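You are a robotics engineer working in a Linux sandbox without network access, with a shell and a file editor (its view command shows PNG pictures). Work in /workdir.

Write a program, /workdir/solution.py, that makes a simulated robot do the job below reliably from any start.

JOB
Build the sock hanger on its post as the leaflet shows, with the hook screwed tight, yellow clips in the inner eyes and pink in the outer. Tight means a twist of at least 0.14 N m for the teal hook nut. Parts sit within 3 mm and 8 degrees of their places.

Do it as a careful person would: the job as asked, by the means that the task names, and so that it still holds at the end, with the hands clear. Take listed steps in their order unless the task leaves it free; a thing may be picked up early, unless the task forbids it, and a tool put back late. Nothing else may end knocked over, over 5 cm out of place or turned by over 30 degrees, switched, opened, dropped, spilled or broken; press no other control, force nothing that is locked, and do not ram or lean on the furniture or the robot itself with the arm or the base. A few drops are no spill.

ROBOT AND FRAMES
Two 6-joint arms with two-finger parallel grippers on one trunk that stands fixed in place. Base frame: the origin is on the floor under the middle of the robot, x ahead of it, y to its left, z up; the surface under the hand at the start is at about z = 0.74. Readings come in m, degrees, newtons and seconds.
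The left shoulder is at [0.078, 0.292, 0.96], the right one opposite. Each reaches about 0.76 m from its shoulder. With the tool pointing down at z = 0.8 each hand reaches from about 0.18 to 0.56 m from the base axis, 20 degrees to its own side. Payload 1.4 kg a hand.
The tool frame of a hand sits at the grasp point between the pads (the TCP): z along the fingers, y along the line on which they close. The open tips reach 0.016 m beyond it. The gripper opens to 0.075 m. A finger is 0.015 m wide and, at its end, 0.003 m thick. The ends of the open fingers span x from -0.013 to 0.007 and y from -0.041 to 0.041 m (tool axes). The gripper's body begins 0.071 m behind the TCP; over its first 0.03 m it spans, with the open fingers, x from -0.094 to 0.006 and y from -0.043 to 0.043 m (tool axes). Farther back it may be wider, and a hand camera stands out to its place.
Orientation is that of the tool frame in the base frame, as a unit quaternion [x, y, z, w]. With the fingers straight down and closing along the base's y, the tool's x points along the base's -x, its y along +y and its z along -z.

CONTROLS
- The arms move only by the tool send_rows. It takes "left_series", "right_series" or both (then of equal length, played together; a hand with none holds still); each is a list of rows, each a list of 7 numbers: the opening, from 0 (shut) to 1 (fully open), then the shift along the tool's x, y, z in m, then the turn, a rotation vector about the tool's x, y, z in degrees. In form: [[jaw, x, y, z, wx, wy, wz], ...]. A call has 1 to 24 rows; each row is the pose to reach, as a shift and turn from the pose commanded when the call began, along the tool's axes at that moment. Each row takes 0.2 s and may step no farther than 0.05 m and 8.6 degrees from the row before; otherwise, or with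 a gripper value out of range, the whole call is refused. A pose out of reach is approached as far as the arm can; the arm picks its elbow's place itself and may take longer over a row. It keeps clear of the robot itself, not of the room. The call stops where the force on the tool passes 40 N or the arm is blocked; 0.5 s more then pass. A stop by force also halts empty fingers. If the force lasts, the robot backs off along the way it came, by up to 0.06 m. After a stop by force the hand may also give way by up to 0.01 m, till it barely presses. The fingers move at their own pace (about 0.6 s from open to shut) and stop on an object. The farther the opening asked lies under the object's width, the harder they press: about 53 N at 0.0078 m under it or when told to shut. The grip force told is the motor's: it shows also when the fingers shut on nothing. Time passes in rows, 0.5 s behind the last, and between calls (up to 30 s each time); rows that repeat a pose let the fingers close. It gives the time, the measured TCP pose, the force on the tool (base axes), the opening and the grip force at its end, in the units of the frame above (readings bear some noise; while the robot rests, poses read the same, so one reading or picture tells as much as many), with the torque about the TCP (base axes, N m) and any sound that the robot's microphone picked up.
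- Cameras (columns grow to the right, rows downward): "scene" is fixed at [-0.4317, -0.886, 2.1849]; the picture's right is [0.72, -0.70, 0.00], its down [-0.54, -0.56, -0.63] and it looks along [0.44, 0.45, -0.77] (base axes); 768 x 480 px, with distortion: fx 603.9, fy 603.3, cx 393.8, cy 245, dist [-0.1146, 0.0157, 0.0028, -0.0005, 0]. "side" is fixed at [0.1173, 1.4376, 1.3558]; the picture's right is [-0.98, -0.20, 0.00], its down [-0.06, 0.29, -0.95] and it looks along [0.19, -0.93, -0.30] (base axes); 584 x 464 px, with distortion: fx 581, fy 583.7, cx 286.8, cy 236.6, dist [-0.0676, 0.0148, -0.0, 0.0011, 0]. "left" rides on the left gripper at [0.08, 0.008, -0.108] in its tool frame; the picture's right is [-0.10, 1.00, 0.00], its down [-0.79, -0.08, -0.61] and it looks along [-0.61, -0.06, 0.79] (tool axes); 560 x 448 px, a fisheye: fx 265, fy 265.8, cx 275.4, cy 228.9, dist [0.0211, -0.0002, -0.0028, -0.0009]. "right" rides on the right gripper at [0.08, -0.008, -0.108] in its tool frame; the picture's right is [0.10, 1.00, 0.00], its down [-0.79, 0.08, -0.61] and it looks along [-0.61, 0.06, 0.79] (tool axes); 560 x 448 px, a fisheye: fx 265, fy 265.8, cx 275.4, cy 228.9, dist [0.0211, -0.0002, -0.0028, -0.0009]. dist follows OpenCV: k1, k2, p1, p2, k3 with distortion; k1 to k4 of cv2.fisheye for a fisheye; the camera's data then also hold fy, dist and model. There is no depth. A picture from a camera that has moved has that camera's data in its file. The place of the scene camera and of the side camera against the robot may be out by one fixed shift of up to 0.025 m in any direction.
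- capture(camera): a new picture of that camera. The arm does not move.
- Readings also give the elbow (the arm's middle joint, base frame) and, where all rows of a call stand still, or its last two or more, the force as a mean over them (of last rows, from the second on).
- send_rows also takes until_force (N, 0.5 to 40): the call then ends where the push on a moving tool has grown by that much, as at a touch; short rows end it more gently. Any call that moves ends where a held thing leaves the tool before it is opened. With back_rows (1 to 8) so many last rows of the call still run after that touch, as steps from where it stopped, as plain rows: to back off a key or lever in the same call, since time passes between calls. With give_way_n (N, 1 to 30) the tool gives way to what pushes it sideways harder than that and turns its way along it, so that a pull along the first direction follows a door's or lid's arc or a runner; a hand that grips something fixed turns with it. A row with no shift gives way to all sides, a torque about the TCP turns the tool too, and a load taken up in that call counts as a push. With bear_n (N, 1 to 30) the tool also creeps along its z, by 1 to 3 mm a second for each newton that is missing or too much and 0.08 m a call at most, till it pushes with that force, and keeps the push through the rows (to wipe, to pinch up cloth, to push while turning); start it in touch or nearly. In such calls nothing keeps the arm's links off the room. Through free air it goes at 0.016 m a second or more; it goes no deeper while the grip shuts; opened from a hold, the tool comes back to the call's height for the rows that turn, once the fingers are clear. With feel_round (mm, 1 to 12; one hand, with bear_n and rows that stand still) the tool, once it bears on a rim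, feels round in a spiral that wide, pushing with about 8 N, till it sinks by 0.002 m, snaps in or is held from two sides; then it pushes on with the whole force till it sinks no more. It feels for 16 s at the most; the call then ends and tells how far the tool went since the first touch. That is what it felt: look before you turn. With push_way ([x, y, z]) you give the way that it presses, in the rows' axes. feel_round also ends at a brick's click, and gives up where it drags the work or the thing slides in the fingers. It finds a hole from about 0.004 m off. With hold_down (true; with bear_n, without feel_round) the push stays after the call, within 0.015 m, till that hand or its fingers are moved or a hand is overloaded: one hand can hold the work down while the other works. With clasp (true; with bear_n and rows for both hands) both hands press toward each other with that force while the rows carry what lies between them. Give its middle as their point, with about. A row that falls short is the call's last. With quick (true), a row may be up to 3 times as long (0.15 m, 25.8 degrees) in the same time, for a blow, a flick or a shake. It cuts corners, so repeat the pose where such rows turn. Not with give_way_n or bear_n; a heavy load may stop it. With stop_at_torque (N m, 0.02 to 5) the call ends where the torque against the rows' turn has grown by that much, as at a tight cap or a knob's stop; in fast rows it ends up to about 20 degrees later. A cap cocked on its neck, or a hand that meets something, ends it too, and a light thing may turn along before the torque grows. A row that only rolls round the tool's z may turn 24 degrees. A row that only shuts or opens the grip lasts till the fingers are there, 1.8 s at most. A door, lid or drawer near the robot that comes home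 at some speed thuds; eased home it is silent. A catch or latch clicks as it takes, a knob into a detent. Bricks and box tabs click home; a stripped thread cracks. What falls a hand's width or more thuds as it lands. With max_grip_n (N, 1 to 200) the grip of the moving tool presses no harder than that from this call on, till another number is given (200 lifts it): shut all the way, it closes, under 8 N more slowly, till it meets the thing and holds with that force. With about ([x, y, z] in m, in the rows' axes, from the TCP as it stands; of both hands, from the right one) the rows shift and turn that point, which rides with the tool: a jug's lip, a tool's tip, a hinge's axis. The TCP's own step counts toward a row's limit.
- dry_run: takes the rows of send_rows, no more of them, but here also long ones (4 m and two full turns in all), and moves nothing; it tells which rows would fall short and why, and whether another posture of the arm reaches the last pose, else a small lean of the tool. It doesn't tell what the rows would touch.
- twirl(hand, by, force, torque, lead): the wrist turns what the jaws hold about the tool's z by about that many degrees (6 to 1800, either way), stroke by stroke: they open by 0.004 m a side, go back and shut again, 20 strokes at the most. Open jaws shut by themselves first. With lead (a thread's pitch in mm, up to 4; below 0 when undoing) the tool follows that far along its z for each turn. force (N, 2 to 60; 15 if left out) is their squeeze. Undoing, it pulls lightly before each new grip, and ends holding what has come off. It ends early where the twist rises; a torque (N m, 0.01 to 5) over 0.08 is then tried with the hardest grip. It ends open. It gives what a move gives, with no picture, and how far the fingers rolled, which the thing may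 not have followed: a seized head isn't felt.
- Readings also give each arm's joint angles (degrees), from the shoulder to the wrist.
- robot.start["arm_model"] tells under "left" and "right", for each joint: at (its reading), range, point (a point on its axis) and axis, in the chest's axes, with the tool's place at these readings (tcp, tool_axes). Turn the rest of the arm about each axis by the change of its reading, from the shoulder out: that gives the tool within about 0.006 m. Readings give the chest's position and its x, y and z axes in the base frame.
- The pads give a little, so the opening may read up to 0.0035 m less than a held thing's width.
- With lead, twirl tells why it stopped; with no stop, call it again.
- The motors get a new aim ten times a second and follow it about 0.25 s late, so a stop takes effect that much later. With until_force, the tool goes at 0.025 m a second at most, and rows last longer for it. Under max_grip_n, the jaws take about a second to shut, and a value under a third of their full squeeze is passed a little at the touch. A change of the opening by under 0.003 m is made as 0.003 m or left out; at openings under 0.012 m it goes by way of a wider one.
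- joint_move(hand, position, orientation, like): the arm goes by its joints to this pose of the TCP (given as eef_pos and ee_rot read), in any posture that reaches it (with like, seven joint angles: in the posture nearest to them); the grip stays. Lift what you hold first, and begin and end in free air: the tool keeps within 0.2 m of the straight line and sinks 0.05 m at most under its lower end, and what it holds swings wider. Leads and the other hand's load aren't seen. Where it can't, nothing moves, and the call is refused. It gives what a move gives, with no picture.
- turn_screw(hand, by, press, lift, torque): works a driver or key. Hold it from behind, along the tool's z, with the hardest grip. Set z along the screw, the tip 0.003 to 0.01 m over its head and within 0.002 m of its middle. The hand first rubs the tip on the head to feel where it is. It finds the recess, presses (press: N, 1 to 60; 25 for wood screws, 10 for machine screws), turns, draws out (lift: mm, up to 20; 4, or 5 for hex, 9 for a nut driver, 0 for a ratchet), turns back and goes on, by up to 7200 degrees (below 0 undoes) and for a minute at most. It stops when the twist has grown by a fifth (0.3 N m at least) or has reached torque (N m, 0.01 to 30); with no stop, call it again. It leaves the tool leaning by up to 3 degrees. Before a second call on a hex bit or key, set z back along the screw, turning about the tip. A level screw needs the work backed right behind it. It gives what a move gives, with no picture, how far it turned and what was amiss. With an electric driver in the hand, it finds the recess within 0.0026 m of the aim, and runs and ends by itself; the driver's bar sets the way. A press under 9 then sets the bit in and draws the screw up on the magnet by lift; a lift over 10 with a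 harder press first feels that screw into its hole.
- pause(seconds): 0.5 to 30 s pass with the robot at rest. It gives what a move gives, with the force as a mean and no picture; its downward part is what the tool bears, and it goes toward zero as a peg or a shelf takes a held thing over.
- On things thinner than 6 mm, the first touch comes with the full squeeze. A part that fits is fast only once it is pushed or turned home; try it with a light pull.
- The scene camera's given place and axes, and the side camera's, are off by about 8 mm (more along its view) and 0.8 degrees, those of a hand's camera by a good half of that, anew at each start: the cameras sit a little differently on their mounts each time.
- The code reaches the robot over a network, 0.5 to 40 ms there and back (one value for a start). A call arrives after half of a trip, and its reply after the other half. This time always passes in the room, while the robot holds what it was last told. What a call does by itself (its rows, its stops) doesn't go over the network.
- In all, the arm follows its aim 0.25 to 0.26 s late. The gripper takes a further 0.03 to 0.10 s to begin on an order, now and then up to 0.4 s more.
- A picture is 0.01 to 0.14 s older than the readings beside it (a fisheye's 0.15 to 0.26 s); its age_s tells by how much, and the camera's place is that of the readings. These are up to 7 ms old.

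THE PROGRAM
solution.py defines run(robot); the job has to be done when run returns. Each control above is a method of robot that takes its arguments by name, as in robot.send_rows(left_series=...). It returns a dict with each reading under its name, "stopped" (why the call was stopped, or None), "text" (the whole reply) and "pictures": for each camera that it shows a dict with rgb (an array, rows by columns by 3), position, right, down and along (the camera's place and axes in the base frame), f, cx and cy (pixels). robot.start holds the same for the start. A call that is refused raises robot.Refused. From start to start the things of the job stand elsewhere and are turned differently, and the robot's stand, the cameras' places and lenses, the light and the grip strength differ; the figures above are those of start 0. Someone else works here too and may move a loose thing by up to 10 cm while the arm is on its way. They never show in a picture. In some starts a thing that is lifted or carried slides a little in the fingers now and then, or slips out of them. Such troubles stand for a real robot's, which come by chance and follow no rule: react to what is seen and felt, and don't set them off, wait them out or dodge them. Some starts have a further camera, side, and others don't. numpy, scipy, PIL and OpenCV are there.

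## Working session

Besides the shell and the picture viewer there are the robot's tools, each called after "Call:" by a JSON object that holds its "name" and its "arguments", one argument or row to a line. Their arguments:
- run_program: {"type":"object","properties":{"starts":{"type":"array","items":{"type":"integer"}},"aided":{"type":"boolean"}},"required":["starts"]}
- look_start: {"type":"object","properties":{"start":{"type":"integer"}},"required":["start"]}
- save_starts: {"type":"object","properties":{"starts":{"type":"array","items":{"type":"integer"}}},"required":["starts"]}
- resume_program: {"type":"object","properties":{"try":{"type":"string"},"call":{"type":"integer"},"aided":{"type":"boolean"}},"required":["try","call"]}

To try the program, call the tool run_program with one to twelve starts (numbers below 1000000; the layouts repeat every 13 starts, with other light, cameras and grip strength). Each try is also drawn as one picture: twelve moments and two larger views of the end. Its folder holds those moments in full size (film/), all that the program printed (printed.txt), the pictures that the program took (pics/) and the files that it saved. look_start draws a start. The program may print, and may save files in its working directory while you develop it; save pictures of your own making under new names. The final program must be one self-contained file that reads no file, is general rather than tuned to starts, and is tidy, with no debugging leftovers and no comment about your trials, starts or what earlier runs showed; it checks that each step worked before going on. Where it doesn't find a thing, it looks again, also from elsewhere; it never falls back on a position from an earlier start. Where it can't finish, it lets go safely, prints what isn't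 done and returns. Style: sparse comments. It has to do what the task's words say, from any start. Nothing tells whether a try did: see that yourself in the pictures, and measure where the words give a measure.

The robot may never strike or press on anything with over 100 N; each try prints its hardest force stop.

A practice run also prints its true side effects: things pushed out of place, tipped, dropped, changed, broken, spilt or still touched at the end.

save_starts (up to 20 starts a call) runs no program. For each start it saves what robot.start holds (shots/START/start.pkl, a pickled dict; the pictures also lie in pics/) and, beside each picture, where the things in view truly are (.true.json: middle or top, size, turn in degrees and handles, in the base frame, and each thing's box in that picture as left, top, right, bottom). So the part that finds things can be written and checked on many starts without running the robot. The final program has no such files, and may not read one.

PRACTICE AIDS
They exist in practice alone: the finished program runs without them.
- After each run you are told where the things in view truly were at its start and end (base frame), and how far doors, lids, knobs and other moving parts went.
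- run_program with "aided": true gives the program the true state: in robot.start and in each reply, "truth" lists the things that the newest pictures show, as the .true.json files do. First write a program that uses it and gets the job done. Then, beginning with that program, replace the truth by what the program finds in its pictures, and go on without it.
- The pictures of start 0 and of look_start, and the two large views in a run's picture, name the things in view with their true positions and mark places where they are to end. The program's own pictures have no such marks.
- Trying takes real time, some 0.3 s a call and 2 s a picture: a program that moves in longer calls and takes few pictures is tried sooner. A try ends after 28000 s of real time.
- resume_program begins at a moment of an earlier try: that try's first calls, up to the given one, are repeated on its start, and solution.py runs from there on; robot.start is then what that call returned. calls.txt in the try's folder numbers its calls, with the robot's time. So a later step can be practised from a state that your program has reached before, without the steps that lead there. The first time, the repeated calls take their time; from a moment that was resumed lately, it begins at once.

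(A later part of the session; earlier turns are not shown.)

```bash
cd /workdir && cat src/d_view.py src/e_arm.py
```

```text
from c_models import *


# ---------------------------------------------------------------- pictures

PAINT = np.array([[120, 120, 120], [135, 127, 116], [205, 170, 125], [225, 225, 230], [45, 165, 175],
                  [230, 200, 40], [235, 135, 190], [30, 30, 33], [100, 100, 110], [175, 175, 180]], float)


def tint(rgb):
    """Hue and saturation, and a little of the brightness: a measure that shade hardly changes."""
    light = rgb.mean(-1, keepdims=True)
    return (rgb - light) / (light + 25) + 0.05 * np.log(light + 25)


def contrast_table():
    """For each pair of colours, the mix of tints that steps by about one between them."""
    step = tint(PAINT)[:, None] - tint(PAINT)[None]
    for pair in ((WHITE, GREY), (WHITE, RIM), (RIM, GREY), (BLACK, GREY), (BLACK, WHITE), (BLACK, RIM), (BLACK, ROOM)):
        for a, b in (pair, pair[::-1]):
            step[a, b] = step[a, b].mean()
    step[STEEL] = step[:, STEEL] = 0
    for colour in (GREY, WOOD, WHITE, RIM):
        step[colour, ROOM] = step[ROOM, colour] = 0
    return step / np.maximum((step ** 2).sum(-1, keepdims=True), 1e-9)


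CONTRAST = contrast_table()


class View:
    """One picture with its lens and the pose of its camera."""

    def __init__(self, picture):
        self.rgb = np.asarray(picture["rgb"], np.float32)
        self.focal = np.array([picture["f"], picture.get("fy", picture["f"])])
        self.middle = np.array([picture["cx"], picture["cy"]])
        self.dist = np.asarray(picture.get("dist", np.zeros(5)), float)
        self.fisheye = picture.get("model") == "fisheye"
        axes = np.column_stack([picture[name] for name in ("right", "down", "along")])
        self.pose = frame(picture["position"], Rotation.from_matrix(axes).as_matrix())
        self.mount, self.width = np.eye(4), 0.0
        self.white, self.grey = np.ones(3, np.float32), 130.0

    def bent(self, angle):
        return angle * np.polyval(np.r_[self.dist[3::-1], 1], angle ** 2)

    def pixels(self, local):
        if self.fisheye:
            side = np.hypot(local[..., :1], local[..., 1:2]) + 1e-12
            flat = local[..., :2] / side * self.bent(np.minimum(np.arctan2(side, local[..., 2:]), 1.6))
        else:
            flat = np.clip(local[..., :2] / np.maximum(local[..., 2:], 1e-3), -1.2, 1.2)
            flat = flat * np.polyval([self.dist[1], self.dist[0], 1], (flat ** 2).sum(-1, keepdims=True))
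        return flat * self.focal + self.middle

    def project(self, points):
        return self.pixels((points - self.pose[:3, 3]) @ self.pose[:3, :3])

    def rays(self, pixels):
        flat = (pixels - self.middle) / self.focal
        size = np.linalg.norm(flat, axis=-1, keepdims=True) + 1e-12
        true = size.copy()
        for _ in range(5):
            true += size - (self.bent(true) if self.fisheye
                            else true * np.polyval([self.dist[1], self.dist[0], 1], true ** 2))
        angle = true if self.fisheye else np.arctan(true)
        return np.concatenate([flat / size * np.sin(angle), np.cos(angle)], axis=-1) @ self.pose[:3, :3].T

    def on_level(self, pixels, z):
        rays = self.rays(pixels)
        return self.pose[:3, 3] + rays * ((z - self.pose[2, 3]) / np.minimum(rays[..., 2:], -1e-3))

    def inside(self, pixels, margin=4):
        ok = ((pixels > margin) & (pixels < np.array(self.rgb.shape[1::-1]) - 1 - margin)).all(-1)
        if self.fisheye:
            ok &= np.linalg.norm(pixels - self.middle, axis=-1) < 1.06 * self.focal[0] - margin
        return ok

    def sample(self, pixels, image=None):
        pixels = pixels.astype(np.float32)
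        return cv2.remap(self.rgb if image is None else image, pixels[..., 0], pixels[..., 1], cv2.INTER_LINEAR,
                         borderMode=cv2.BORDER_REPLICATE)

    @property
    def tool(self):
        return self.pose @ inv(self.mount)

    def render(self, items, step=3):
        """Distance, colour and item that each pixel should show, with the gripper in view."""
        height, width = self.rgb.shape[:2]
        pixels = np.stack(np.meshgrid(np.arange(0, width, step), np.arange(0, height, step)), -1) + (step - 1) / 2
        maps = Scene(items + gripper_items(self.tool, self.width)).cast(self.pose[:3, 3], self.rays(pixels.reshape(-1, 2)))
        maps[0][~self.inside(pixels, 1).ravel()] = 0
        return [m.reshape(pixels.shape[:2]).repeat(step, 0).repeat(step, 1)[:height, :width] for m in maps]

    def balance(self):
        """Takes the mat as the measure of colour cast and brightness."""
        mat = self.rgb[self.render(FIXED, 6)[1] == GREY]
        if len(mat) > 500:
            cast = (np.median(mat, 0) + 1) / PAINT[GREY]
            self.white, self.grey = np.float32(cast / cast.mean()), np.percentile(mat[:, 1], 70)

    def shaded(self, colour):
        """Pixels that may be of the colour, but are too dim to tell."""
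        light = self.rgb[..., 1] / self.grey
        return (light < 0.55) | ((light > 0.9) & ~self.mask(WOOD) if colour == WHITE else False)

    def mask(self, colour):
        r, g, b = np.moveaxis(cv2.GaussianBlur(self.rgb, (0, 0), 0.7) / self.white, -1, 0)
        if colour == TEAL:
            return (g - r > 0.3 * g + 5) & (b - r > 0.25 * b + 5) & (b < 1.5 * g)
        if colour == PINK:
            return (r - g > 0.2 * r + 5) & (b - g > 0.1 * g + 3)
        if colour == WOOD:
            return (b < 0.8 * r) & (g < r) & (g > b)
        if colour == YELLOW:
            return (g - b > 0.3 * g + 6) & (g - b > 2.2 * (r - g)) & (r > 0.85 * g)
        return (b > 0.83 * r) & (g > 0.83 * r) & (r > 0.88 * g) & (g > 1.25 * self.grey)


class Outline:
    """The visible outline of some of a scene's items, with the picture's edge strength across it."""

    def __init__(self, view, scene, indices, span, most=900):
        self.view, self.span = view, span
        eye = view.pose[:3, 3]
        found = []
        for i in indices:
            shape, T = scene.items[i]
            sight = shape.edges[:, 0] - apply(inv(T), eye)
            keep = np.nonzero((sight * shape.edges[:, 2]).sum(1) * (sight * shape.edges[:, 3]).sum(1) < 0)[0]
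            edges = shape.edges[keep] @ T[:3, :3].T
            edges[:, 0] += T[:3, 3]
            found.append((edges, shape.edge_colour[keep], np.full(len(keep), i), keep))
        edges, colour, item, number = map(np.concatenate, zip(*found))
        points = edges[:, 0]
        pixels = view.project(points)
        normal = unit(view.project(points + 1e-4 * edges[:, 1]) - pixels)[:, ::-1] * [1, -1]
        outward = view.project(points + 1e-4 * (edges[:, 2] + edges[:, 3])) - pixels
        normal *= np.sign((normal * outward).sum(1))[:, None]
        keep = np.nonzero(view.inside(pixels))[0]
        keep = keep[::max(1, len(keep) // (2 * most))]
        probes = pixels[keep] + np.array([-0.3, -2.0, 0.6, 2.5])[:, None, None] * normal[keep]
        depth, seen, _ = (a.reshape(4, -1) for a in scene.cast(eye, view.rays(probes.reshape(-1, 2))))
        distance = np.linalg.norm(points[keep] - eye, axis=1)
        clear = ((seen[0] == colour[keep]) & (seen[1] == seen[0]) & (seen[2] == seen[3])
                 & (depth[0] > distance - 6 * MM) & (depth[2] > distance - 6 * MM)
                 & CONTRAST[colour[keep], seen[2]].any(1))
        keep, self.beyond = keep[clear], seen[2][clear]
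        self.points, self.pixels, self.normal = points[keep], pixels[keep], normal[keep]
        self.item, self.colour, self.number = item[keep], colour[keep], number[keep]
        self.offsets = np.arange(-span, span + 0.01, 0.5 if span < 8 else 1.0)
        self.strength, self.steep = self.profiles() if len(keep) else np.zeros((2, 0, len(self.offsets)))

    def profiles(self):
        """Across the outline: how far the colours step the expected way, and how steeply they change at all."""
        step = self.offsets[1] - self.offsets[0]
        taps = np.arange(-6, 7) * step
        offsets = np.arange(-self.span + taps[0], self.span - taps[0] + 0.01, step)
        spots = self.pixels[:, None] + offsets[:, None] * self.normal[:, None]
        across = self.normal[:, None, ::-1] * [0.9, -0.9]
        colours = (self.view.sample(spots + across) + self.view.sample(spots - across)) / 2

        def slope(values, width):
            kernel = -taps * np.exp(-0.5 * (taps / width) ** 2)
            return np.lib.stride_tricks.sliding_window_view(values, len(taps), axis=1) @ (kernel / kernel[:6].sum())

        strength = slope(np.einsum("nkc,nc->nk", tint(colours), CONTRAST[self.colour, self.beyond]), 1.3)
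        either_way = np.isin(self.colour, (WHITE, RIM)) & np.isin(self.beyond, (WHITE, RIM, GREY)) & ((self.colour == RIM) | (self.beyond == RIM))
        strength[either_way] = abs(strength[either_way])
        change = slope(colours, 0.3 + 0.8 * step)
        steep = np.linalg.norm(change - 0.6 * change.mean(-1, keepdims=True), axis=-1)
        return strength * self.view.inside(spots[:, 6:-6], 2), steep

    def slopes(self, origin):
        """Pixels that each point moves outward for a shift of the item and a turn about the origin."""
        shift = np.stack([((self.view.project(self.points + 1e-5 * e) - self.pixels) * self.normal).sum(1) / 1e-5
                          for e in np.eye(3)], axis=1)
        return np.hstack([shift, np.cross(self.points - origin, shift)])

    def matches(self, expected, width):
        """Offset of the best edge near the expected one, and how well it shows."""
        before, steep, after = self.steep[:, :-2], self.steep[:, 1:-1], self.steep[:, 2:]
        trust = ((steep >= before) & (steep > after)) * np.clip(self.strength[:, 1:-1] / 0.3 - 0.3, 0, 1)
        near = np.exp(-0.5 * ((self.offsets[1:-1] - expected[:, None]) / width) ** 2)
        best = np.arange(len(steep)), (trust * np.sqrt(steep) * near).argmax(1)
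        curve = np.minimum(before[best] - 2 * steep[best] + after[best], -1e-9)
        fine = np.clip(0.5 * (before[best] - after[best]) / curve, -0.5, 0.5)
        return self.offsets[1:-1][best[1]] + fine * (self.offsets[1] - self.offsets[0]), trust[best]


def best_overlay(outlines, slopes, mean, cover, tries=1200):
    """The step that lays the outlines best on edges, searched within the given spread."""
    rng = np.random.default_rng(0)
    weight = np.linalg.inv(cover)
    J = np.concatenate(slopes)
    offsets = outlines[0].offsets
    strength = np.clip(np.concatenate([o.strength for o in outlines]), -0.1, 0.5).astype(np.float32)
    pick = rng.permutation(len(J))[:260]
    J, strength = J[pick], np.pad(strength[pick], ((0, 0), (1, 1)))
    steps = rng.multivariate_normal(mean, cover, 2 * tries)
    for blur in (4.0, 3.0, 2.0, 1.5, 1.0):
        soft = cv2.GaussianBlur(strength, (0, 1), blur) * math.sqrt(blur)
        k = np.clip((steps @ J.T - offsets[0]) / (offsets[1] - offsets[0]) + 1.5, 0, len(offsets) + 1).astype(int)
        score = soft[np.arange(len(J)), k].mean(1) - 0.001 * ((steps - mean) @ weight * (steps - mean)).sum(1)
        best = steps[np.argsort(-score)[:30]]
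        jitter = np.linalg.inv(J.T @ J / len(J) / (0.6 * blur) ** 2 + 4 * weight)
        steps = best[rng.integers(30, size=tries)] + rng.multivariate_normal(0 * mean, jitter, tries)
    return best[0]


def settle(outlines, slopes, mean, cover, step, widths):
    """Robust least squares for the step; also its covariance and the share of the outline that was found."""
    J, weight = np.concatenate(slopes), np.linalg.inv(cover)
    noise = 0.5 ** 2 * (1 + len(J) / 60)
    for width in widths:
        offset, trust = map(np.concatenate, zip(*(o.matches(s @ step, width) for o, s in zip(outlines, slopes))))
        for _ in range(3):
            w = trust * np.maximum(1 - ((offset - J @ step) / (1.5 * width)) ** 2, 0) ** 2
            information = J.T @ (J * w[:, None]) / noise + weight
            step = np.linalg.solve(information, J.T @ (w * offset) / noise + weight @ mean)
    return step, np.linalg.inv(information), (trust > 0) & (abs(offset - J @ step) < 1.2)


class Fit:
    def __init__(self, pose, cover, hits):
        self.pose, self.cover, self.count, self.total = pose, cover, int(hits.sum()), len(hits)
        self.share = hits.mean() if len(hits) else 0.0


def align(trace, prior, cover, sign=1, start=None, spans=(30, 6, 3)):
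    """The pose, near the prior, at which trace(pose, span) gives outlines that lie on the pictures' edges."""
    pose = prior if start is None else start
    fit = Fit(pose, cover, np.zeros(0, bool))
    for span in spans:
        outlines = trace(pose, span)
        slopes = [sign * o.slopes(pose[:3, 3]) for o in outlines]
        if sum(map(len, slopes)) < 8:
            return Fit(pose, cover, np.zeros(0, bool))
        mean, step = gap(prior, pose), np.zeros(6)
        if span > 8:
            step = best_overlay(outlines, slopes, mean, cover)
        step, posterior, hits = settle(outlines, slopes, mean, cover, step, {6: (3, 2, 1.5), 3: (1.5, 1)}.get(span, (3, 2)))
        pose = nudged(pose, step)
        fit = Fit(pose, posterior, hits)
    return fit


def anneal(score, poses, schedule, rng, kept=40, tries=900, freedom=1):
    """Improves poses by trying ever smaller steps from the best ones; the best come first."""
    for shift, turn, blur in schedule:
        values = score(poses, blur)
        best = np.argsort(-values)[:kept]
        parents, values = poses[best], values[best]
        steps = rng.normal(size=(tries, 6)) * rng.uniform(0.3, 1.2, (tries, 1)) * np.sqrt(np.diag(spread(shift, turn)))
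        poses = np.concatenate([parents, nudged(parents[rng.integers(len(parents), size=tries)], steps * freedom)])
    return parents, values
from d_view import *
from dbg import *  # dbg


# ---------------------------------------------------------------- one arm

OPENING = 0.075
FRICTION_LAG = np.radians([0.18, 0.7, 0.5, 0.6, 0.4, 0.35])


class Calibration:
    """Kalman filter for how the tool truly lies against the board, given the joint readings.

    The state holds the shoulder's pose, the joints' offsets, sag and play, and what is left over near the last look.
    """

    LEFT_OVER = spread(0.7, 0.15)

    def __init__(self, hand, board):
        self.hand, self.shoulder = hand, inv(board) @ frame(SHOULDER[hand])
        self.state = np.r_[np.zeros(12), np.radians([0, 0, 0.3, 0.45, 1, 0, -0.2, -0.05, 0, -0.05, 0, -0.03]), np.zeros(6)]
        self.cover = block_diag(spread(20, (1, 1, 3)), np.diag(np.radians(
            [1, 2, 3, 3, 3, 3, 0.01, 0.15, 0.2, 0.4, 0.7, 0.01, 0.12, 0.06, 0.06, 0.1, 0.12, 0.12]) ** 2), self.LEFT_OVER)

    def base(self):
        return nudged(self.shoulder, self.state[:6]) @ frame(-SHOULDER[self.hand])

    def true_joints(self, q, way):
        q = q + self.state[6:12]
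        return q + self.state[12:18] * weight_torques(self.hand, q) + self.state[18:24] * way

    def tool(self, q, way):
        return nudged(self.base() @ forward(self.hand, self.true_joints(q, way)), self.state[24:])

    def rough_joints(self, tools):
        return inverse(self.hand, inv(self.base()) @ tools) - self.state[6:12] - self.state[12:18] * [0, 8, 5, 0.5, 0, 0]

    def joints(self, tool, way):
        true = inverse(self.hand, inv(self.base()) @ nudged(tool, -self.state[24:]))
        q = true - self.state[6:12]
        for _ in range(2):
            q = q + true - self.true_joints(q, way)
        return q

    def slopes(self, q, way, point):
        tip, base = self.tool(q, way)[:3, 3], self.base()
        J = np.kron(np.eye(2), base[:3, :3]) @ jacobian(self.hand, self.true_joints(q, way))
        load = weight_torques(self.hand, q + self.state[6:12])
        return lever(point - tip) @ np.hstack([lever(tip - apply(base, SHOULDER[self.hand])), J, J * load, J * way, np.eye(6)])

    def moved(self, angle):
        kept = np.r_[np.ones(24), np.full(6, math.exp(-angle / 0.5) * 0.97)]
        self.state *= kept
        self.cover *= np.outer(kept, kept)
        self.cover[24:, 24:] += (1 - kept[-1] ** 2) * self.LEFT_OVER

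    def board_shift(self, shift, turn):
        """What it adds to the covariance if the board may have slid by so much."""
        to_shoulder = lever(self.shoulder[:3, 3])
        return block_diag(to_shoulder @ spread((shift, shift, 0), (0, 0, turn)) @ to_shoulder.T, np.zeros((24, 24)))

    def correct(self, H, step, posterior):
        prior = H @ self.cover @ H.T
        gain = self.cover @ H.T @ np.linalg.inv(prior)
        self.state += gain @ step
        self.cover -= gain @ (prior - posterior) @ gain.T


class Arm:
    def __init__(self, robot, hand):
        self.robot, self.hand = robot, hand
        self.q = read_joints(robot.start, hand)
        self.aim, self.way, self.lag = self.q.copy(), np.zeros(6), np.outer([-1, 1], FRICTION_LAG)
        self.reply, self.jaw, self.width = robot.start, 1.0, robot.start[hand + "_width"]
        self.mount = inv(forward(hand, self.q)) @ View(robot.start["pictures"][hand]).pose
        self.calibration = Calibration(hand, np.eye(4))
        self.held, self.hold, self.grip, self.opening = None, None, 0.0, OPENING

    @property
    def tool(self):
        return self.calibration.tool(self.q, self.way)

    @property
    def gripping(self):
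        return self.width > max(self.grip - 5 * MM, 2.5 * MM)

    def carry_along(self):
        if self.held:
            self.held.pose = self.tool @ self.hold

    def reading(self, name):
        return np.array(self.reply[f"{self.hand}_{name}"])

    def note(self, reply):
        q = read_joints(reply, self.hand)
        if abs(q - self.q).max() > 0.05 * DEG:
            self.calibration.moved(np.linalg.norm(q - self.q))
        self.reply, self.q, self.width = reply, q, reply[self.hand + "_width"]
        self.carry_along()

    def picture(self):
        view = View(self.robot.capture(camera=self.hand)["pictures"][self.hand])
        view.pose, view.mount, view.width = self.tool @ self.mount, self.mount, self.width
        return view

    def send(self, aims, **options):
        """Plays commanded joint angles as rows; False if the call was stopped."""
        poses = inv(forward(self.hand, self.aim)) @ forward(self.hand, np.array(aims))
        rows = np.column_stack([np.full(len(poses), self.jaw), poses[:, :3, 3], rotvec(poses[:, :3, :3]) / DEG])
        self.note(self.robot.send_rows(**{self.hand + "_series": rows.tolist()}, **options))
        self.aim = np.array(aims[-1])
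        if self.reply["stopped"] or "bear_n" in options:
            self.relax()
        return not self.reply["stopped"]

    def relax(self):
        """Commands the pose that the arm has, so that it stops pressing and its command is known again."""
        reply, self.aim = self.reply, self.q.copy()
        pose = forward(self.hand, self.aim)
        self.note(self.robot.joint_move(hand=self.hand, position=pose[:3, 3].tolist(), like=list(reply[self.hand + "_joint angles"]),
                                        orientation=Rotation.from_matrix(pose[:3, :3]).as_quat().tolist()))
        self.reply = {**self.reply, "stopped": reply["stopped"], "text": reply["text"]}

    def short_steps(self, start, end):
        step = gap(forward(self.hand, end), forward(self.hand, start))
        if np.linalg.norm(step[:3]) < 0.049 and np.linalg.norm(step[3:]) < 8.5 * DEG and abs(end - start).max() < 20 * DEG:
            return [end]
        return self.short_steps(start, (start + end) / 2) + self.short_steps((start + end) / 2, end)

    def follow(self, path, free=True, **options):
        """Runs through joint readings, leading each joint by its friction; False if it didn't get there."""
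        start, aims, last, way = self.q, [self.aim], self.q, np.zeros(6)
        path = np.clip(path, *LIMITS.T)
        for q in path:
            moving = abs(q - last) > 0.06 * DEG
            way, last = np.where(moving, np.sign(q - last), way), np.where(moving, q, last)
            aims += self.short_steps(aims[-1], q + self.lead(way))
        self.way = np.where(way == 0, self.way, way)
        aims += aims[-1:]
        before = self.aim.copy()  # dbg
        if not all(self.send(aims[i:i + 24], **options) for i in range(1, len(aims), 24)):
            return False
        record(self.hand, start, np.array(path), before, self.aim.copy(), self.q.copy(), self.lead(way), way, free)  # dbg
        if free and abs(self.q - path[-1]).max() > 2.5 * DEG:
            self.relax()
            return False
        if free and len(path) > 2:
            joints = np.nonzero(abs(path[-1] - path[-3]) > 0.5 * DEG)[0]
            self.lag[(way[joints] > 0).astype(int), joints] += 0.12 * np.clip(path[-1] - self.q, -0.5 * DEG, 0.5 * DEG)[joints]
        return True

    def lead(self, way):
        return np.where(way > 0, self.lag[1], self.lag[0]) * abs(way)

    def sweep(self, goal, pace=1.0):
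        """Goes to joint readings on a straight line among the joints."""
        poses = forward(self.hand, np.linspace(self.q, goal, 9))
        steps = np.array([gap(b, a) for a, b in zip(poses, poses[1:])])
        length = np.maximum(np.linalg.norm(steps[:, :3], axis=1) / 0.04, np.linalg.norm(steps[:, 3:], axis=1) / (7.5 * DEG))
        count = 1 + int(8 * length.max() / pace)
        shares = np.interp(np.arange(1, count + 3), [0, 1, count + 1, count + 2], [0, 0.3, count - 0.3, count]) / count
        return self.follow(self.q + shares[:, None] * (goal - self.q))

    def glide(self, goal, pace=8 * MM, free=True, **options):
        """Takes the tool straight to a pose."""
        step = gap(self.tool, goal)
        count = max(3, math.ceil(max(np.linalg.norm(step[:3]), np.linalg.norm(step[3:]) * 0.1) / pace))
        change = self.calibration.joints(goal, self.way) - self.calibration.joints(nudged(goal, step * 0.2), self.way)
        way = np.where(abs(change) > 0.012 * DEG, np.sign(change), self.way)
        rests = (1 + np.cos(np.arange(1, count + 1) / count * math.pi)) / 2
        return self.follow([self.calibration.joints(nudged(goal, step * rest), way) for rest in rests], free, **options)

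    def trace(self, tools, free=True, **options):
        """Takes the tool through poses."""
        return self.follow([self.calibration.joints(tool, self.way) for tool in tools], free, **options)

    def set_jaw(self, width, **options):
        jaw, self.jaw = self.jaw, float(np.clip(width / OPENING, 0, 1))
        if jaw != self.jaw:
            self.send([self.aim], **options)
```

```bash
cd /workdir && cat src/f_world.py src/h_job.py
```

```text
from e_arm import *


# ---------------------------------------------------------------- where things are

def floor_spots(xs, ys):
    """Points of the fixed things, as seen from far above, and their colours."""
    eye = 10 * EZ
    rays = unit(np.array([(x, y, MAT_TOP) for x in xs for y in ys]) * MM - eye)
    depth, colour, _ = Scene(FIXED).cast(eye, rays)
    return eye + rays * np.where(colour == ROOM, -(eye[2] - TABLE_TOP * MM) / rays[:, 2], depth)[:, None], colour


def find_mount(views):
    """The camera's pose on the hand, from the outline of the fingers at several openings."""
    def trace(pose, span):
        for view in views:
            view.pose = pose
        return [Outline(view, Scene(gripper_items(np.eye(4), view.width)), [0, 1], span) for view in views]

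    return align(trace, views[0].mount, spread(3.5, 0.25), -1, spans=(30, 6, 3, 3))


def rough_camera(view, cover, rng):
    """The camera pose from which floor, table and mat lie as the picture shows them."""
    spots, colour = floor_spots(np.arange(-295, 180, 30), np.arange(-570, 571, 30))
    expected = [np.select([colour == WOOD, colour == ROOM], [1, floor], mat) for floor, mat in ((0, 0.4), (0.3, 0))]
    images = [np.clip(view.rgb @ np.float32([1, 1, -2]), 0, 110), view.rgb[..., 0]]
    shown = (view.render([])[0] > 0.3).astype(np.float32)

    def score(poses, blur):
        pixels = view.pixels(apply(inv(poses), spots))
        weight = view.sample(pixels, shown) * view.inside(pixels) + 1e-6
        total = 0
        for image, model in zip(images, expected):
            pair = [view.sample(pixels, cv2.GaussianBlur(image, (0, 0), blur)), model + 0 * weight]
            pair = [v - np.average(v, axis=1, weights=weight)[:, None] for v in pair]
            sums = [(weight * pair[i] * pair[j]).sum(1) for i, j in ((0, 1), (0, 0), (1, 1))]
            total = total + sums[0] / np.sqrt(sums[1] * sums[2] + 1e-9)
        return total * weight.mean(1) ** 0.3

    poses = nudged(view.pose, rng.multivariate_normal(np.zeros(6), cover, 3000))
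    return anneal(score, poses, [(25, 2, 6), (15, 1.5, 5), (10, 1, 4), (6, 0.7, 3), (4, 0.4, 2)], rng, tries=600)[0][0]


LEVEL, FREE = np.array([1, 1, 0, 0, 0, 1]), np.ones(6)


def doubt(kind, pose, shift, turn):
    """Covariance of a part's pose; a round one may have any turn about its own axis."""
    own = np.r_[0, 0, 0, pose[:3, 2]] * 25 * DEG * kind.round
    return spread(shift, turn) + np.outer(own, own)


def apart(kind, first, second):
    """How far two poses of a part differ, at the worst of its points."""
    points = kind.core[:6] * ([0, 0, 1] if kind.round else [1, 0, 0] if kind is ARM else 1)
    points = points + ARM_THICK / 2 * MM * EZ * (kind is ARM)
    return np.linalg.norm(apply(first - second, points), axis=-1).max(-1)


class Part:
    def __init__(self, kind, pose, cover):
        self.kind, self.pose, self.cover = kind, pose, cover

    @property
    def item(self):
        return self.kind.shape, self.pose

    @property
    def face_up(self):
        return max(self.pose @ self.kind.symmetries, key=lambda pose: pose[2, 2])

    @property
    def centre(self):
        return apply(self.pose, self.kind.centre)


class Evidence:
    """The pixels of a colour in one picture that no known thing accounts for."""

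    def __init__(self, world, view, colour, without):
        self.view = view
        depth, painted, _ = view.render(world.items(without))
        rows, columns = np.nonzero(view.mask(colour))
        shown = np.zeros(depth.shape, np.uint8)
        shown[rows, columns] = 1
        foreign = (painted == ROOM) | (depth == 0) | (cv2.dilate(np.uint8(painted == colour), np.ones((7, 7))) > 0)
        foreign[rows, columns] |= world.from_leaflet(view.on_level(np.column_stack([columns, rows]), TABLE_TOP * MM)) < -8 * MM
        self.spare = cv2.morphologyEx(shown * ~foreign, cv2.MORPH_OPEN, np.ones((2, 2)))
        self.outside = cv2.distanceTransform(1 - self.spare, cv2.DIST_L2, 3)
        unclear = np.where(shown, foreign, view.shaded(colour))
        self.depth = np.float32(np.where(unclear, 0, np.minimum(depth, 9)))

    def score(self, points, blur):
        view = self.view
        pixels = view.project(points)
        value = np.maximum(1 - view.sample(pixels, self.outside) / blur, -1)
        seen = np.linalg.norm(points - view.pose[:3, 3], axis=-1) < view.sample(pixels, self.depth) + 4 * MM
        return np.where(seen & view.inside(pixels), value, 0).mean(1)

    def tally(self, kind, pose):
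        """Of the pixels that the part would cover: how many show its colour, and how many clearly don't."""
        view = self.view
        corners = view.project(apply(pose, kind.skin))
        low, high = np.maximum(corners.min(0), 0).astype(int), np.minimum(corners.max(0) + 1, self.depth.shape[::-1]).astype(int)
        x, y = (a.ravel() for a in np.meshgrid(np.arange(low[0], high[0]), np.arange(low[1], high[1])))
        depth, colour, _ = Scene([(kind.shape, pose)]).cast(view.pose[:3, 3], view.rays(np.column_stack([x, y])))
        outside = self.outside[y, x][(depth < self.depth[y, x] + 2 * MM) & (colour == kind.colour)]
        return np.array([(outside == 0).sum(), (outside > 1.5).sum()])

    def guesses(self, kind, count, tumbled, rng):
        """Poses that put some point of the part on a spare pixel."""
        pixels = np.argwhere(self.spare)[:, ::-1]
        if len(pixels) < 10:
            return np.zeros((0, 4, 4))
        poses = spin(EZ, rng.uniform(0, 2 * math.pi, count)) @ kind.rests[rng.integers(len(kind.rests), size=count)]
        floor = rng.choice([TABLE_TOP, MAT_TOP, MAT_TOP, RAIL_TOP if kind is ARM else MAT_TOP], count)
        if tumbled:
            poses[::2, :3, :3] = Rotation.random(len(poses[::2]), rng).as_matrix()
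            floor = TABLE_TOP + 100 * rng.random(count) ** 2
        anchors = np.einsum("nij,nj->ni", poses[:, :3, :3], kind.core[rng.integers(len(kind.core), size=count)])
        heights = floor * MM + poses[:, 2, 3] + anchors[:, 2]
        poses[:, :3, 3] = self.view.on_level(pixels[rng.integers(len(pixels), size=count)], heights[:, None]) - anchors
        return poses


class World:
    """The parts that were found, and how far back the table is known to be bare, in the board's frame."""

    BACK = np.stack(np.meshgrid(np.arange(175, 300, 5), np.arange(-500, 501, 20), TABLE_TOP), -1)[:, :, 0] * MM

    def __init__(self):
        self.parts, self.rng = [], np.random.default_rng(0)
        self.bare = np.zeros(self.BACK.shape[:2], bool)
        self.foot = self.BACK[:, 0, 0]

    def of(self, kind):
        return [part for part in self.parts if part.kind is kind]

    def missing(self, kind):
        return kind.count - len(self.of(kind))

    def items(self, without=None):
        return FIXED + [part.item for part in self.parts if part is not without]

    def scene(self, view, first=(), without=None):
        return Scene(list(first) + self.items(without) + gripper_items(view.tool, view.width))

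    def note_table(self, view):
        pixels = view.project(self.BACK)
        plain = cv2.erode(np.float32(view.mask(WOOD) | view.mask(TEAL)), np.ones((2, 2)))
        self.bare |= view.inside(pixels) & (view.sample(pixels, plain) > 0.4)
        clear = np.cumprod(self.bare, axis=1).sum(1)
        self.foot = self.BACK[0, 0, 0] + 5 * MM * minimum_filter1d(clear, 5)

    def from_leaflet(self, points):
        """Distance from the leaflet, which leans back from where the bare table ends."""
        return np.interp(points[..., 1], self.BACK[:, 0, 1], self.foot) + 0.3 * (points[..., 2] - TABLE_TOP * MM) - points[..., 0]

    def distance(self, points, without=None, far=15 * MM):
        """Signed distance of points from all things, up to a limit."""
        flat = points.reshape(-1, 3)
        result = np.minimum(self.from_leaflet(flat), far)
        for shape, T in self.items(without):
            corners = apply(T, list(itertools.product(*zip(shape.low, shape.high))))
            near = within(flat, corners.min(0) - far, corners.max(0) + far)
            result[near] = np.minimum(result[near], shape.distance(apply(inv(T), flat[near]), far))
        return result.reshape(points.shape[:-1])

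    def place_camera(self, view, prior, cover, held=None, **options):
        """Fits the camera's pose to the outline of the board and the hub."""
        hold = held and inv(view.pose) @ held.pose

        def trace(pose, span):
            view.pose = pose
            if held:
                held.pose = pose @ hold
            return [Outline(view, self.scene(view), [0, 1], span)]

        return align(trace, prior, cover, -1, **options)

    def fit(self, kind, views, prior, cover, without=None, **options):
        """Fits a part's pose to its outline."""
        def trace(pose, span):
            return [Outline(view, self.scene(view, [(kind.shape, pose)], without), [0], span, 300) for view in views]

        return align(trace, prior, cover, **options)

    def absence(self, kind, views, pose, without):
        """The share of a part's visible surface at which the pictures clearly show something else."""
        wrong, total = 0, 10
        for view in views:
            pixels = view.project(apply(pose, np.concatenate([kind.core, (kind.core + kind.core[::-1]) / 2, kind.skin])))
            pixels = pixels[view.inside(pixels)]
            _, colour, owner = self.scene(view, [(kind.shape, pose)], without).cast(view.pose[:3, 3], view.rays(pixels))
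            x, y = pixels[(owner == 0) & (colour == kind.colour)].round().astype(int).T
            possible = cv2.dilate(np.uint8(view.mask(kind.colour) | view.shaded(kind.colour)), np.ones((5, 5)))
            wrong, total = wrong + (possible[y, x] == 0).sum(), total + len(x)
        return wrong / total

    def search(self, kind, views, without=None):
        """The best fit of one more part of this kind to pictures from several sides, or None."""
        evidence = [Evidence(self, view, kind.colour, without) for view in views]

        def score(poses, blur):
            points = apply(poses, kind.core)
            sunk = np.maximum(TABLE_TOP * MM - points[..., 2].min(1), 0) / (15 * MM)
            return sum(e.score(points, blur) - sunk for e in evidence) - 9 * ~on_table(poses[:, :3, 3])

        seats = np.concatenate([kind.stows, PLACES[kind]])
        trials = [(pose, 1.5, 1.5, 1.15) for pose in seats[score(seats, 3) > 0.15]]
        for freedom, shift, turn, favour in ((LEVEL, (3, 3, 0.8), (2, 2, 6), 1.0), (FREE, 3, 6, 0.85)):
            poses = np.concatenate([e.guesses(kind, 5000 // len(views), freedom is FREE, self.rng) for e in evidence])
            poses = poses[np.argsort(-score(poses, 5))[:400]] if len(poses) else poses
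            for _ in range(3):
                if len(poses):
                    near = apart(kind, poses, poses[0]) < 25 * MM
                    best, values = anneal(score, poses[near], [(6, 10, 5), (4, 7, 3), (2.5, 4, 2), (1.5, 3, 1.5), (1, 1, 1)],
                                          self.rng, 20, 300, freedom)
                    poses = poses[~near]
                    twins = [best[0]] + ([best[0] @ LOOKALIKES[kind]] if kind in LOOKALIKES else [])
                    trials += [(pose, shift, turn, favour) for pose in twins if values[0] > 0.2]
        best, most = None, 0
        for pose, shift, turn, favour in trials:
            fit = self.fit(kind, views, pose, doubt(kind, pose, shift, turn), without, spans=(9, 6, 3))
            shown, missing = sum(e.tally(kind, fit.pose) for e in evidence)
            room = self.distance(apply(fit.pose, kind.skin), without).min()
            value = (shown - 2 * missing) * favour * math.sqrt(fit.share) * (1 if favour > 1 or abs(room) < 3 * MM else 0.7)
            if value > most and shown > 100 and fit.share > 0.5 and fit.count > 25:
                best, most = fit, value
        return best


def on_table(points):
    return (points[:, 0] > -0.24) & (points[:, 0] < 0.3) & (abs(points[:, 1]) < 0.53)


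def on_board(points, margin):
    return (abs(points[..., 0] + 0.02) < 0.15 + margin) & (abs(points[..., 1]) < 0.41 + margin)
from g_plan import *
from dbg import *  # dbg


# ---------------------------------------------------------------- seeing and moving

PARKED = {"left": np.radians([50, 5, 88, 78, 0, 0]), "right": np.radians([-50, 5, 88, 78, 0, 0])}
SURVEY = np.array([(-40, -330, 770), (-40, -200, 770), (-70, 260, 760), (50, 350, 760)]) * MM
SEARCH = np.array([(x, y, 760) for y in (370, 190, 0, -190, -370) for x in (-120, 90)]) * MM
BOARD_SLIDES = ((0.1, 0.02), (6, 1.5))
AROUND_SPOT = np.array([(x, y, 0) for x in (-50, -15, 15, 50) for y in (-40, 0, 40)]) * MM


class Mishap(Exception):
    pass


class Worker:
    """Finds the board and the parts, and moves the hands among them."""

    def __init__(self, robot):
        self.robot, self.world = robot, World()
        self.arms = [Arm(robot, hand) for hand in HANDS]
        self.planner = Planner(self.world, self.arms)

    def park(self, arm):
        if abs(arm.q - PARKED[arm.hand]).max() > 4 * DEG:
            self.travel(arm, PARKED[arm.hand])

    def travel(self, arm, joints):
        corners = self.planner.route(arm, joints)
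        if corners is None:
            raise Mishap("no clear way for the hand")
        for corner in corners:
            if not arm.sweep(corner, 0.7 if arm.held else 1.0):
                raise Mishap(f"the hand was stopped: {arm.reply['stopped']}")

    def go(self, arm, joints):
        self.park(self.arms[arm is self.arms[0]])
        self.travel(arm, joints)

    def look(self, arm, view=None, start=None):
        """A picture whose camera is placed against the board; it also corrects the arm's calibration."""
        view, calibration = view or arm.picture(), arm.calibration
        view.mount, prior = arm.mount, arm.tool @ arm.mount
        H = calibration.slopes(arm.q, arm.way, prior[:3, 3])
        fits = []
        for slide in BOARD_SLIDES:
            view.pose = prior
            arm.carry_along()
            cover = H @ (calibration.cover + calibration.board_shift(*slide)) @ H.T
            span = np.clip(800 * math.sqrt(np.trace(cover[:3, :3]) / 0.2 ** 2 + np.trace(cover[3:, 3:])), 9, 30)
            fits.append(self.world.place_camera(view, prior, cover, arm.held, start=start, spans=(round(span), 6, 3)[start is not None:]))
            log("look", arm.hand[0], "%.2f" % fits[-1].share, fits[-1].count, "span %d" % span, gap(fits[-1].pose @ inv(arm.mount), arm.tool) / U)  # dbg
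            if fits[0].share > 0.65 or fits[0].total < 100:
                break
        slid = int(fits[-1].share > max(fits[0].share + 0.15, 0.65))
        fit = fits[slid]
        view.placed = fit.share > 0.5 and fit.count > 20
        if view.placed:
            for other in self.arms:
                other.calibration.cover += other.calibration.board_shift(*BOARD_SLIDES[slid])
            calibration.correct(H, gap(fit.pose, prior), fit.cover)
        view.pose = arm.tool @ arm.mount
        arm.carry_along()
        view.balance()
        self.world.note_table(view)
        keep(view)  # dbg
        return view

    def wake(self):
        """Calibrates each hand's camera on its fingers and finds the board with it."""
        for arm in self.arms:
            tool = forward(arm.hand, arm.q)
            if tool[2, 3] < 0.97:
                arm.sweep(inverse(arm.hand, shifted(tool, [-0.02, 0, 0.99 - tool[2, 3]])))
        self.arms[0].sweep(PARKED["left"])
        board, cover = frame([0.48, -0.2, 0]), spread((70, 90, 8), (1, 1, 5))
        for arm, sides in zip(self.arms[::-1], ((-0.3, -0.18, -0.4), (0.08, 0.2, 0.03))):
            for y in sides:
                arm.sweep(inverse(arm.hand, tool_pose([0.36, y, 0.97], 0, 5 * DEG)))
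                views = []
                for width in (12 * MM, 40 * MM, OPENING):
                    arm.set_jaw(width)
                    views.append(arm.picture())
                arm.mount = find_mount(views).pose
                arm.calibration = Calibration(arm.hand, board)
                arm.calibration.cover[:6, :6] = cover
                if self.find_board(arm, views[-1]):
                    break
            else:
                raise Mishap("the work board was not found")
            board, cover = inv(arm.calibration.base()), spread((30, 30, 8), (1, 1, 5))
            arm.sweep(PARKED[arm.hand])

    def find_board(self, arm, view):
        view.mount, view.pose = arm.mount, arm.tool @ arm.mount
        H = arm.calibration.slopes(arm.q, arm.way, view.pose[:3, 3])
        rough, fits = rough_camera(view, H @ arm.calibration.cover @ H.T, self.world.rng), []
        for shift in sorted(range(-280, 281, 35), key=abs):
            fits.append(self.world.place_camera(view, shifted(rough, shift * MM * EY), spread(12, 2.5)))
            if fits[-1].share > 0.76:
                break
        best = max(fits, key=lambda fit: fit.share * (fit.count > 150))
        log("board", [round(f.share, 2) for f in fits], best.count)  # dbg
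        return best.share > 0.66 and self.look(arm, view, best.pose).placed

    def inspect(self, points, count, lowest=0.865):
        """Pictures of some points from different sides."""
        views, arms = [], self.arms
        for _ in range(count + 3):
            arm, joints = self.planner.viewpoint(arms, points, views, lowest)
            with contextlib.suppress(Mishap):
                if arm and len(views) < count:
                    arms = [arm]
                    self.go(arm, joints)
                    arm.set_jaw(OPENING)
                    views.append(self.look(arm))
            if len(views) == count:
                break
        return views

    def discover(self, views):
        for kind in KINDS:
            while views and self.world.missing(kind):
                fit = self.world.search(kind, views)
                if fit is None:
                    break
                self.world.parts.append(Part(kind, fit.pose, fit.cover))
                log("FOUND", kind.name, show(fit.pose), "%.2f" % fit.share, fit.count)  # dbg

    def survey(self, near=None):
        """Looks over the board, first round a given point, until every part is found."""
        rounds = [SURVEY] + [[spot] for spot in SEARCH]
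        if near is not None:
            rounds.insert(0, [np.r_[near[:2], min(near[2], 0.8)]])
        views = []
        for spots in rounds:
            new = [view for spot in spots for view in self.inspect(spot + AROUND_SPOT, 2 if len(spots) > 1 else 3)]
            if not any(view.placed for view in new):
                self.wake()
            views += [view for view in new if view.placed]
            self.discover(views[-max(len(new), 6):])
            if not any(map(self.world.missing, KINDS)):
                return
```

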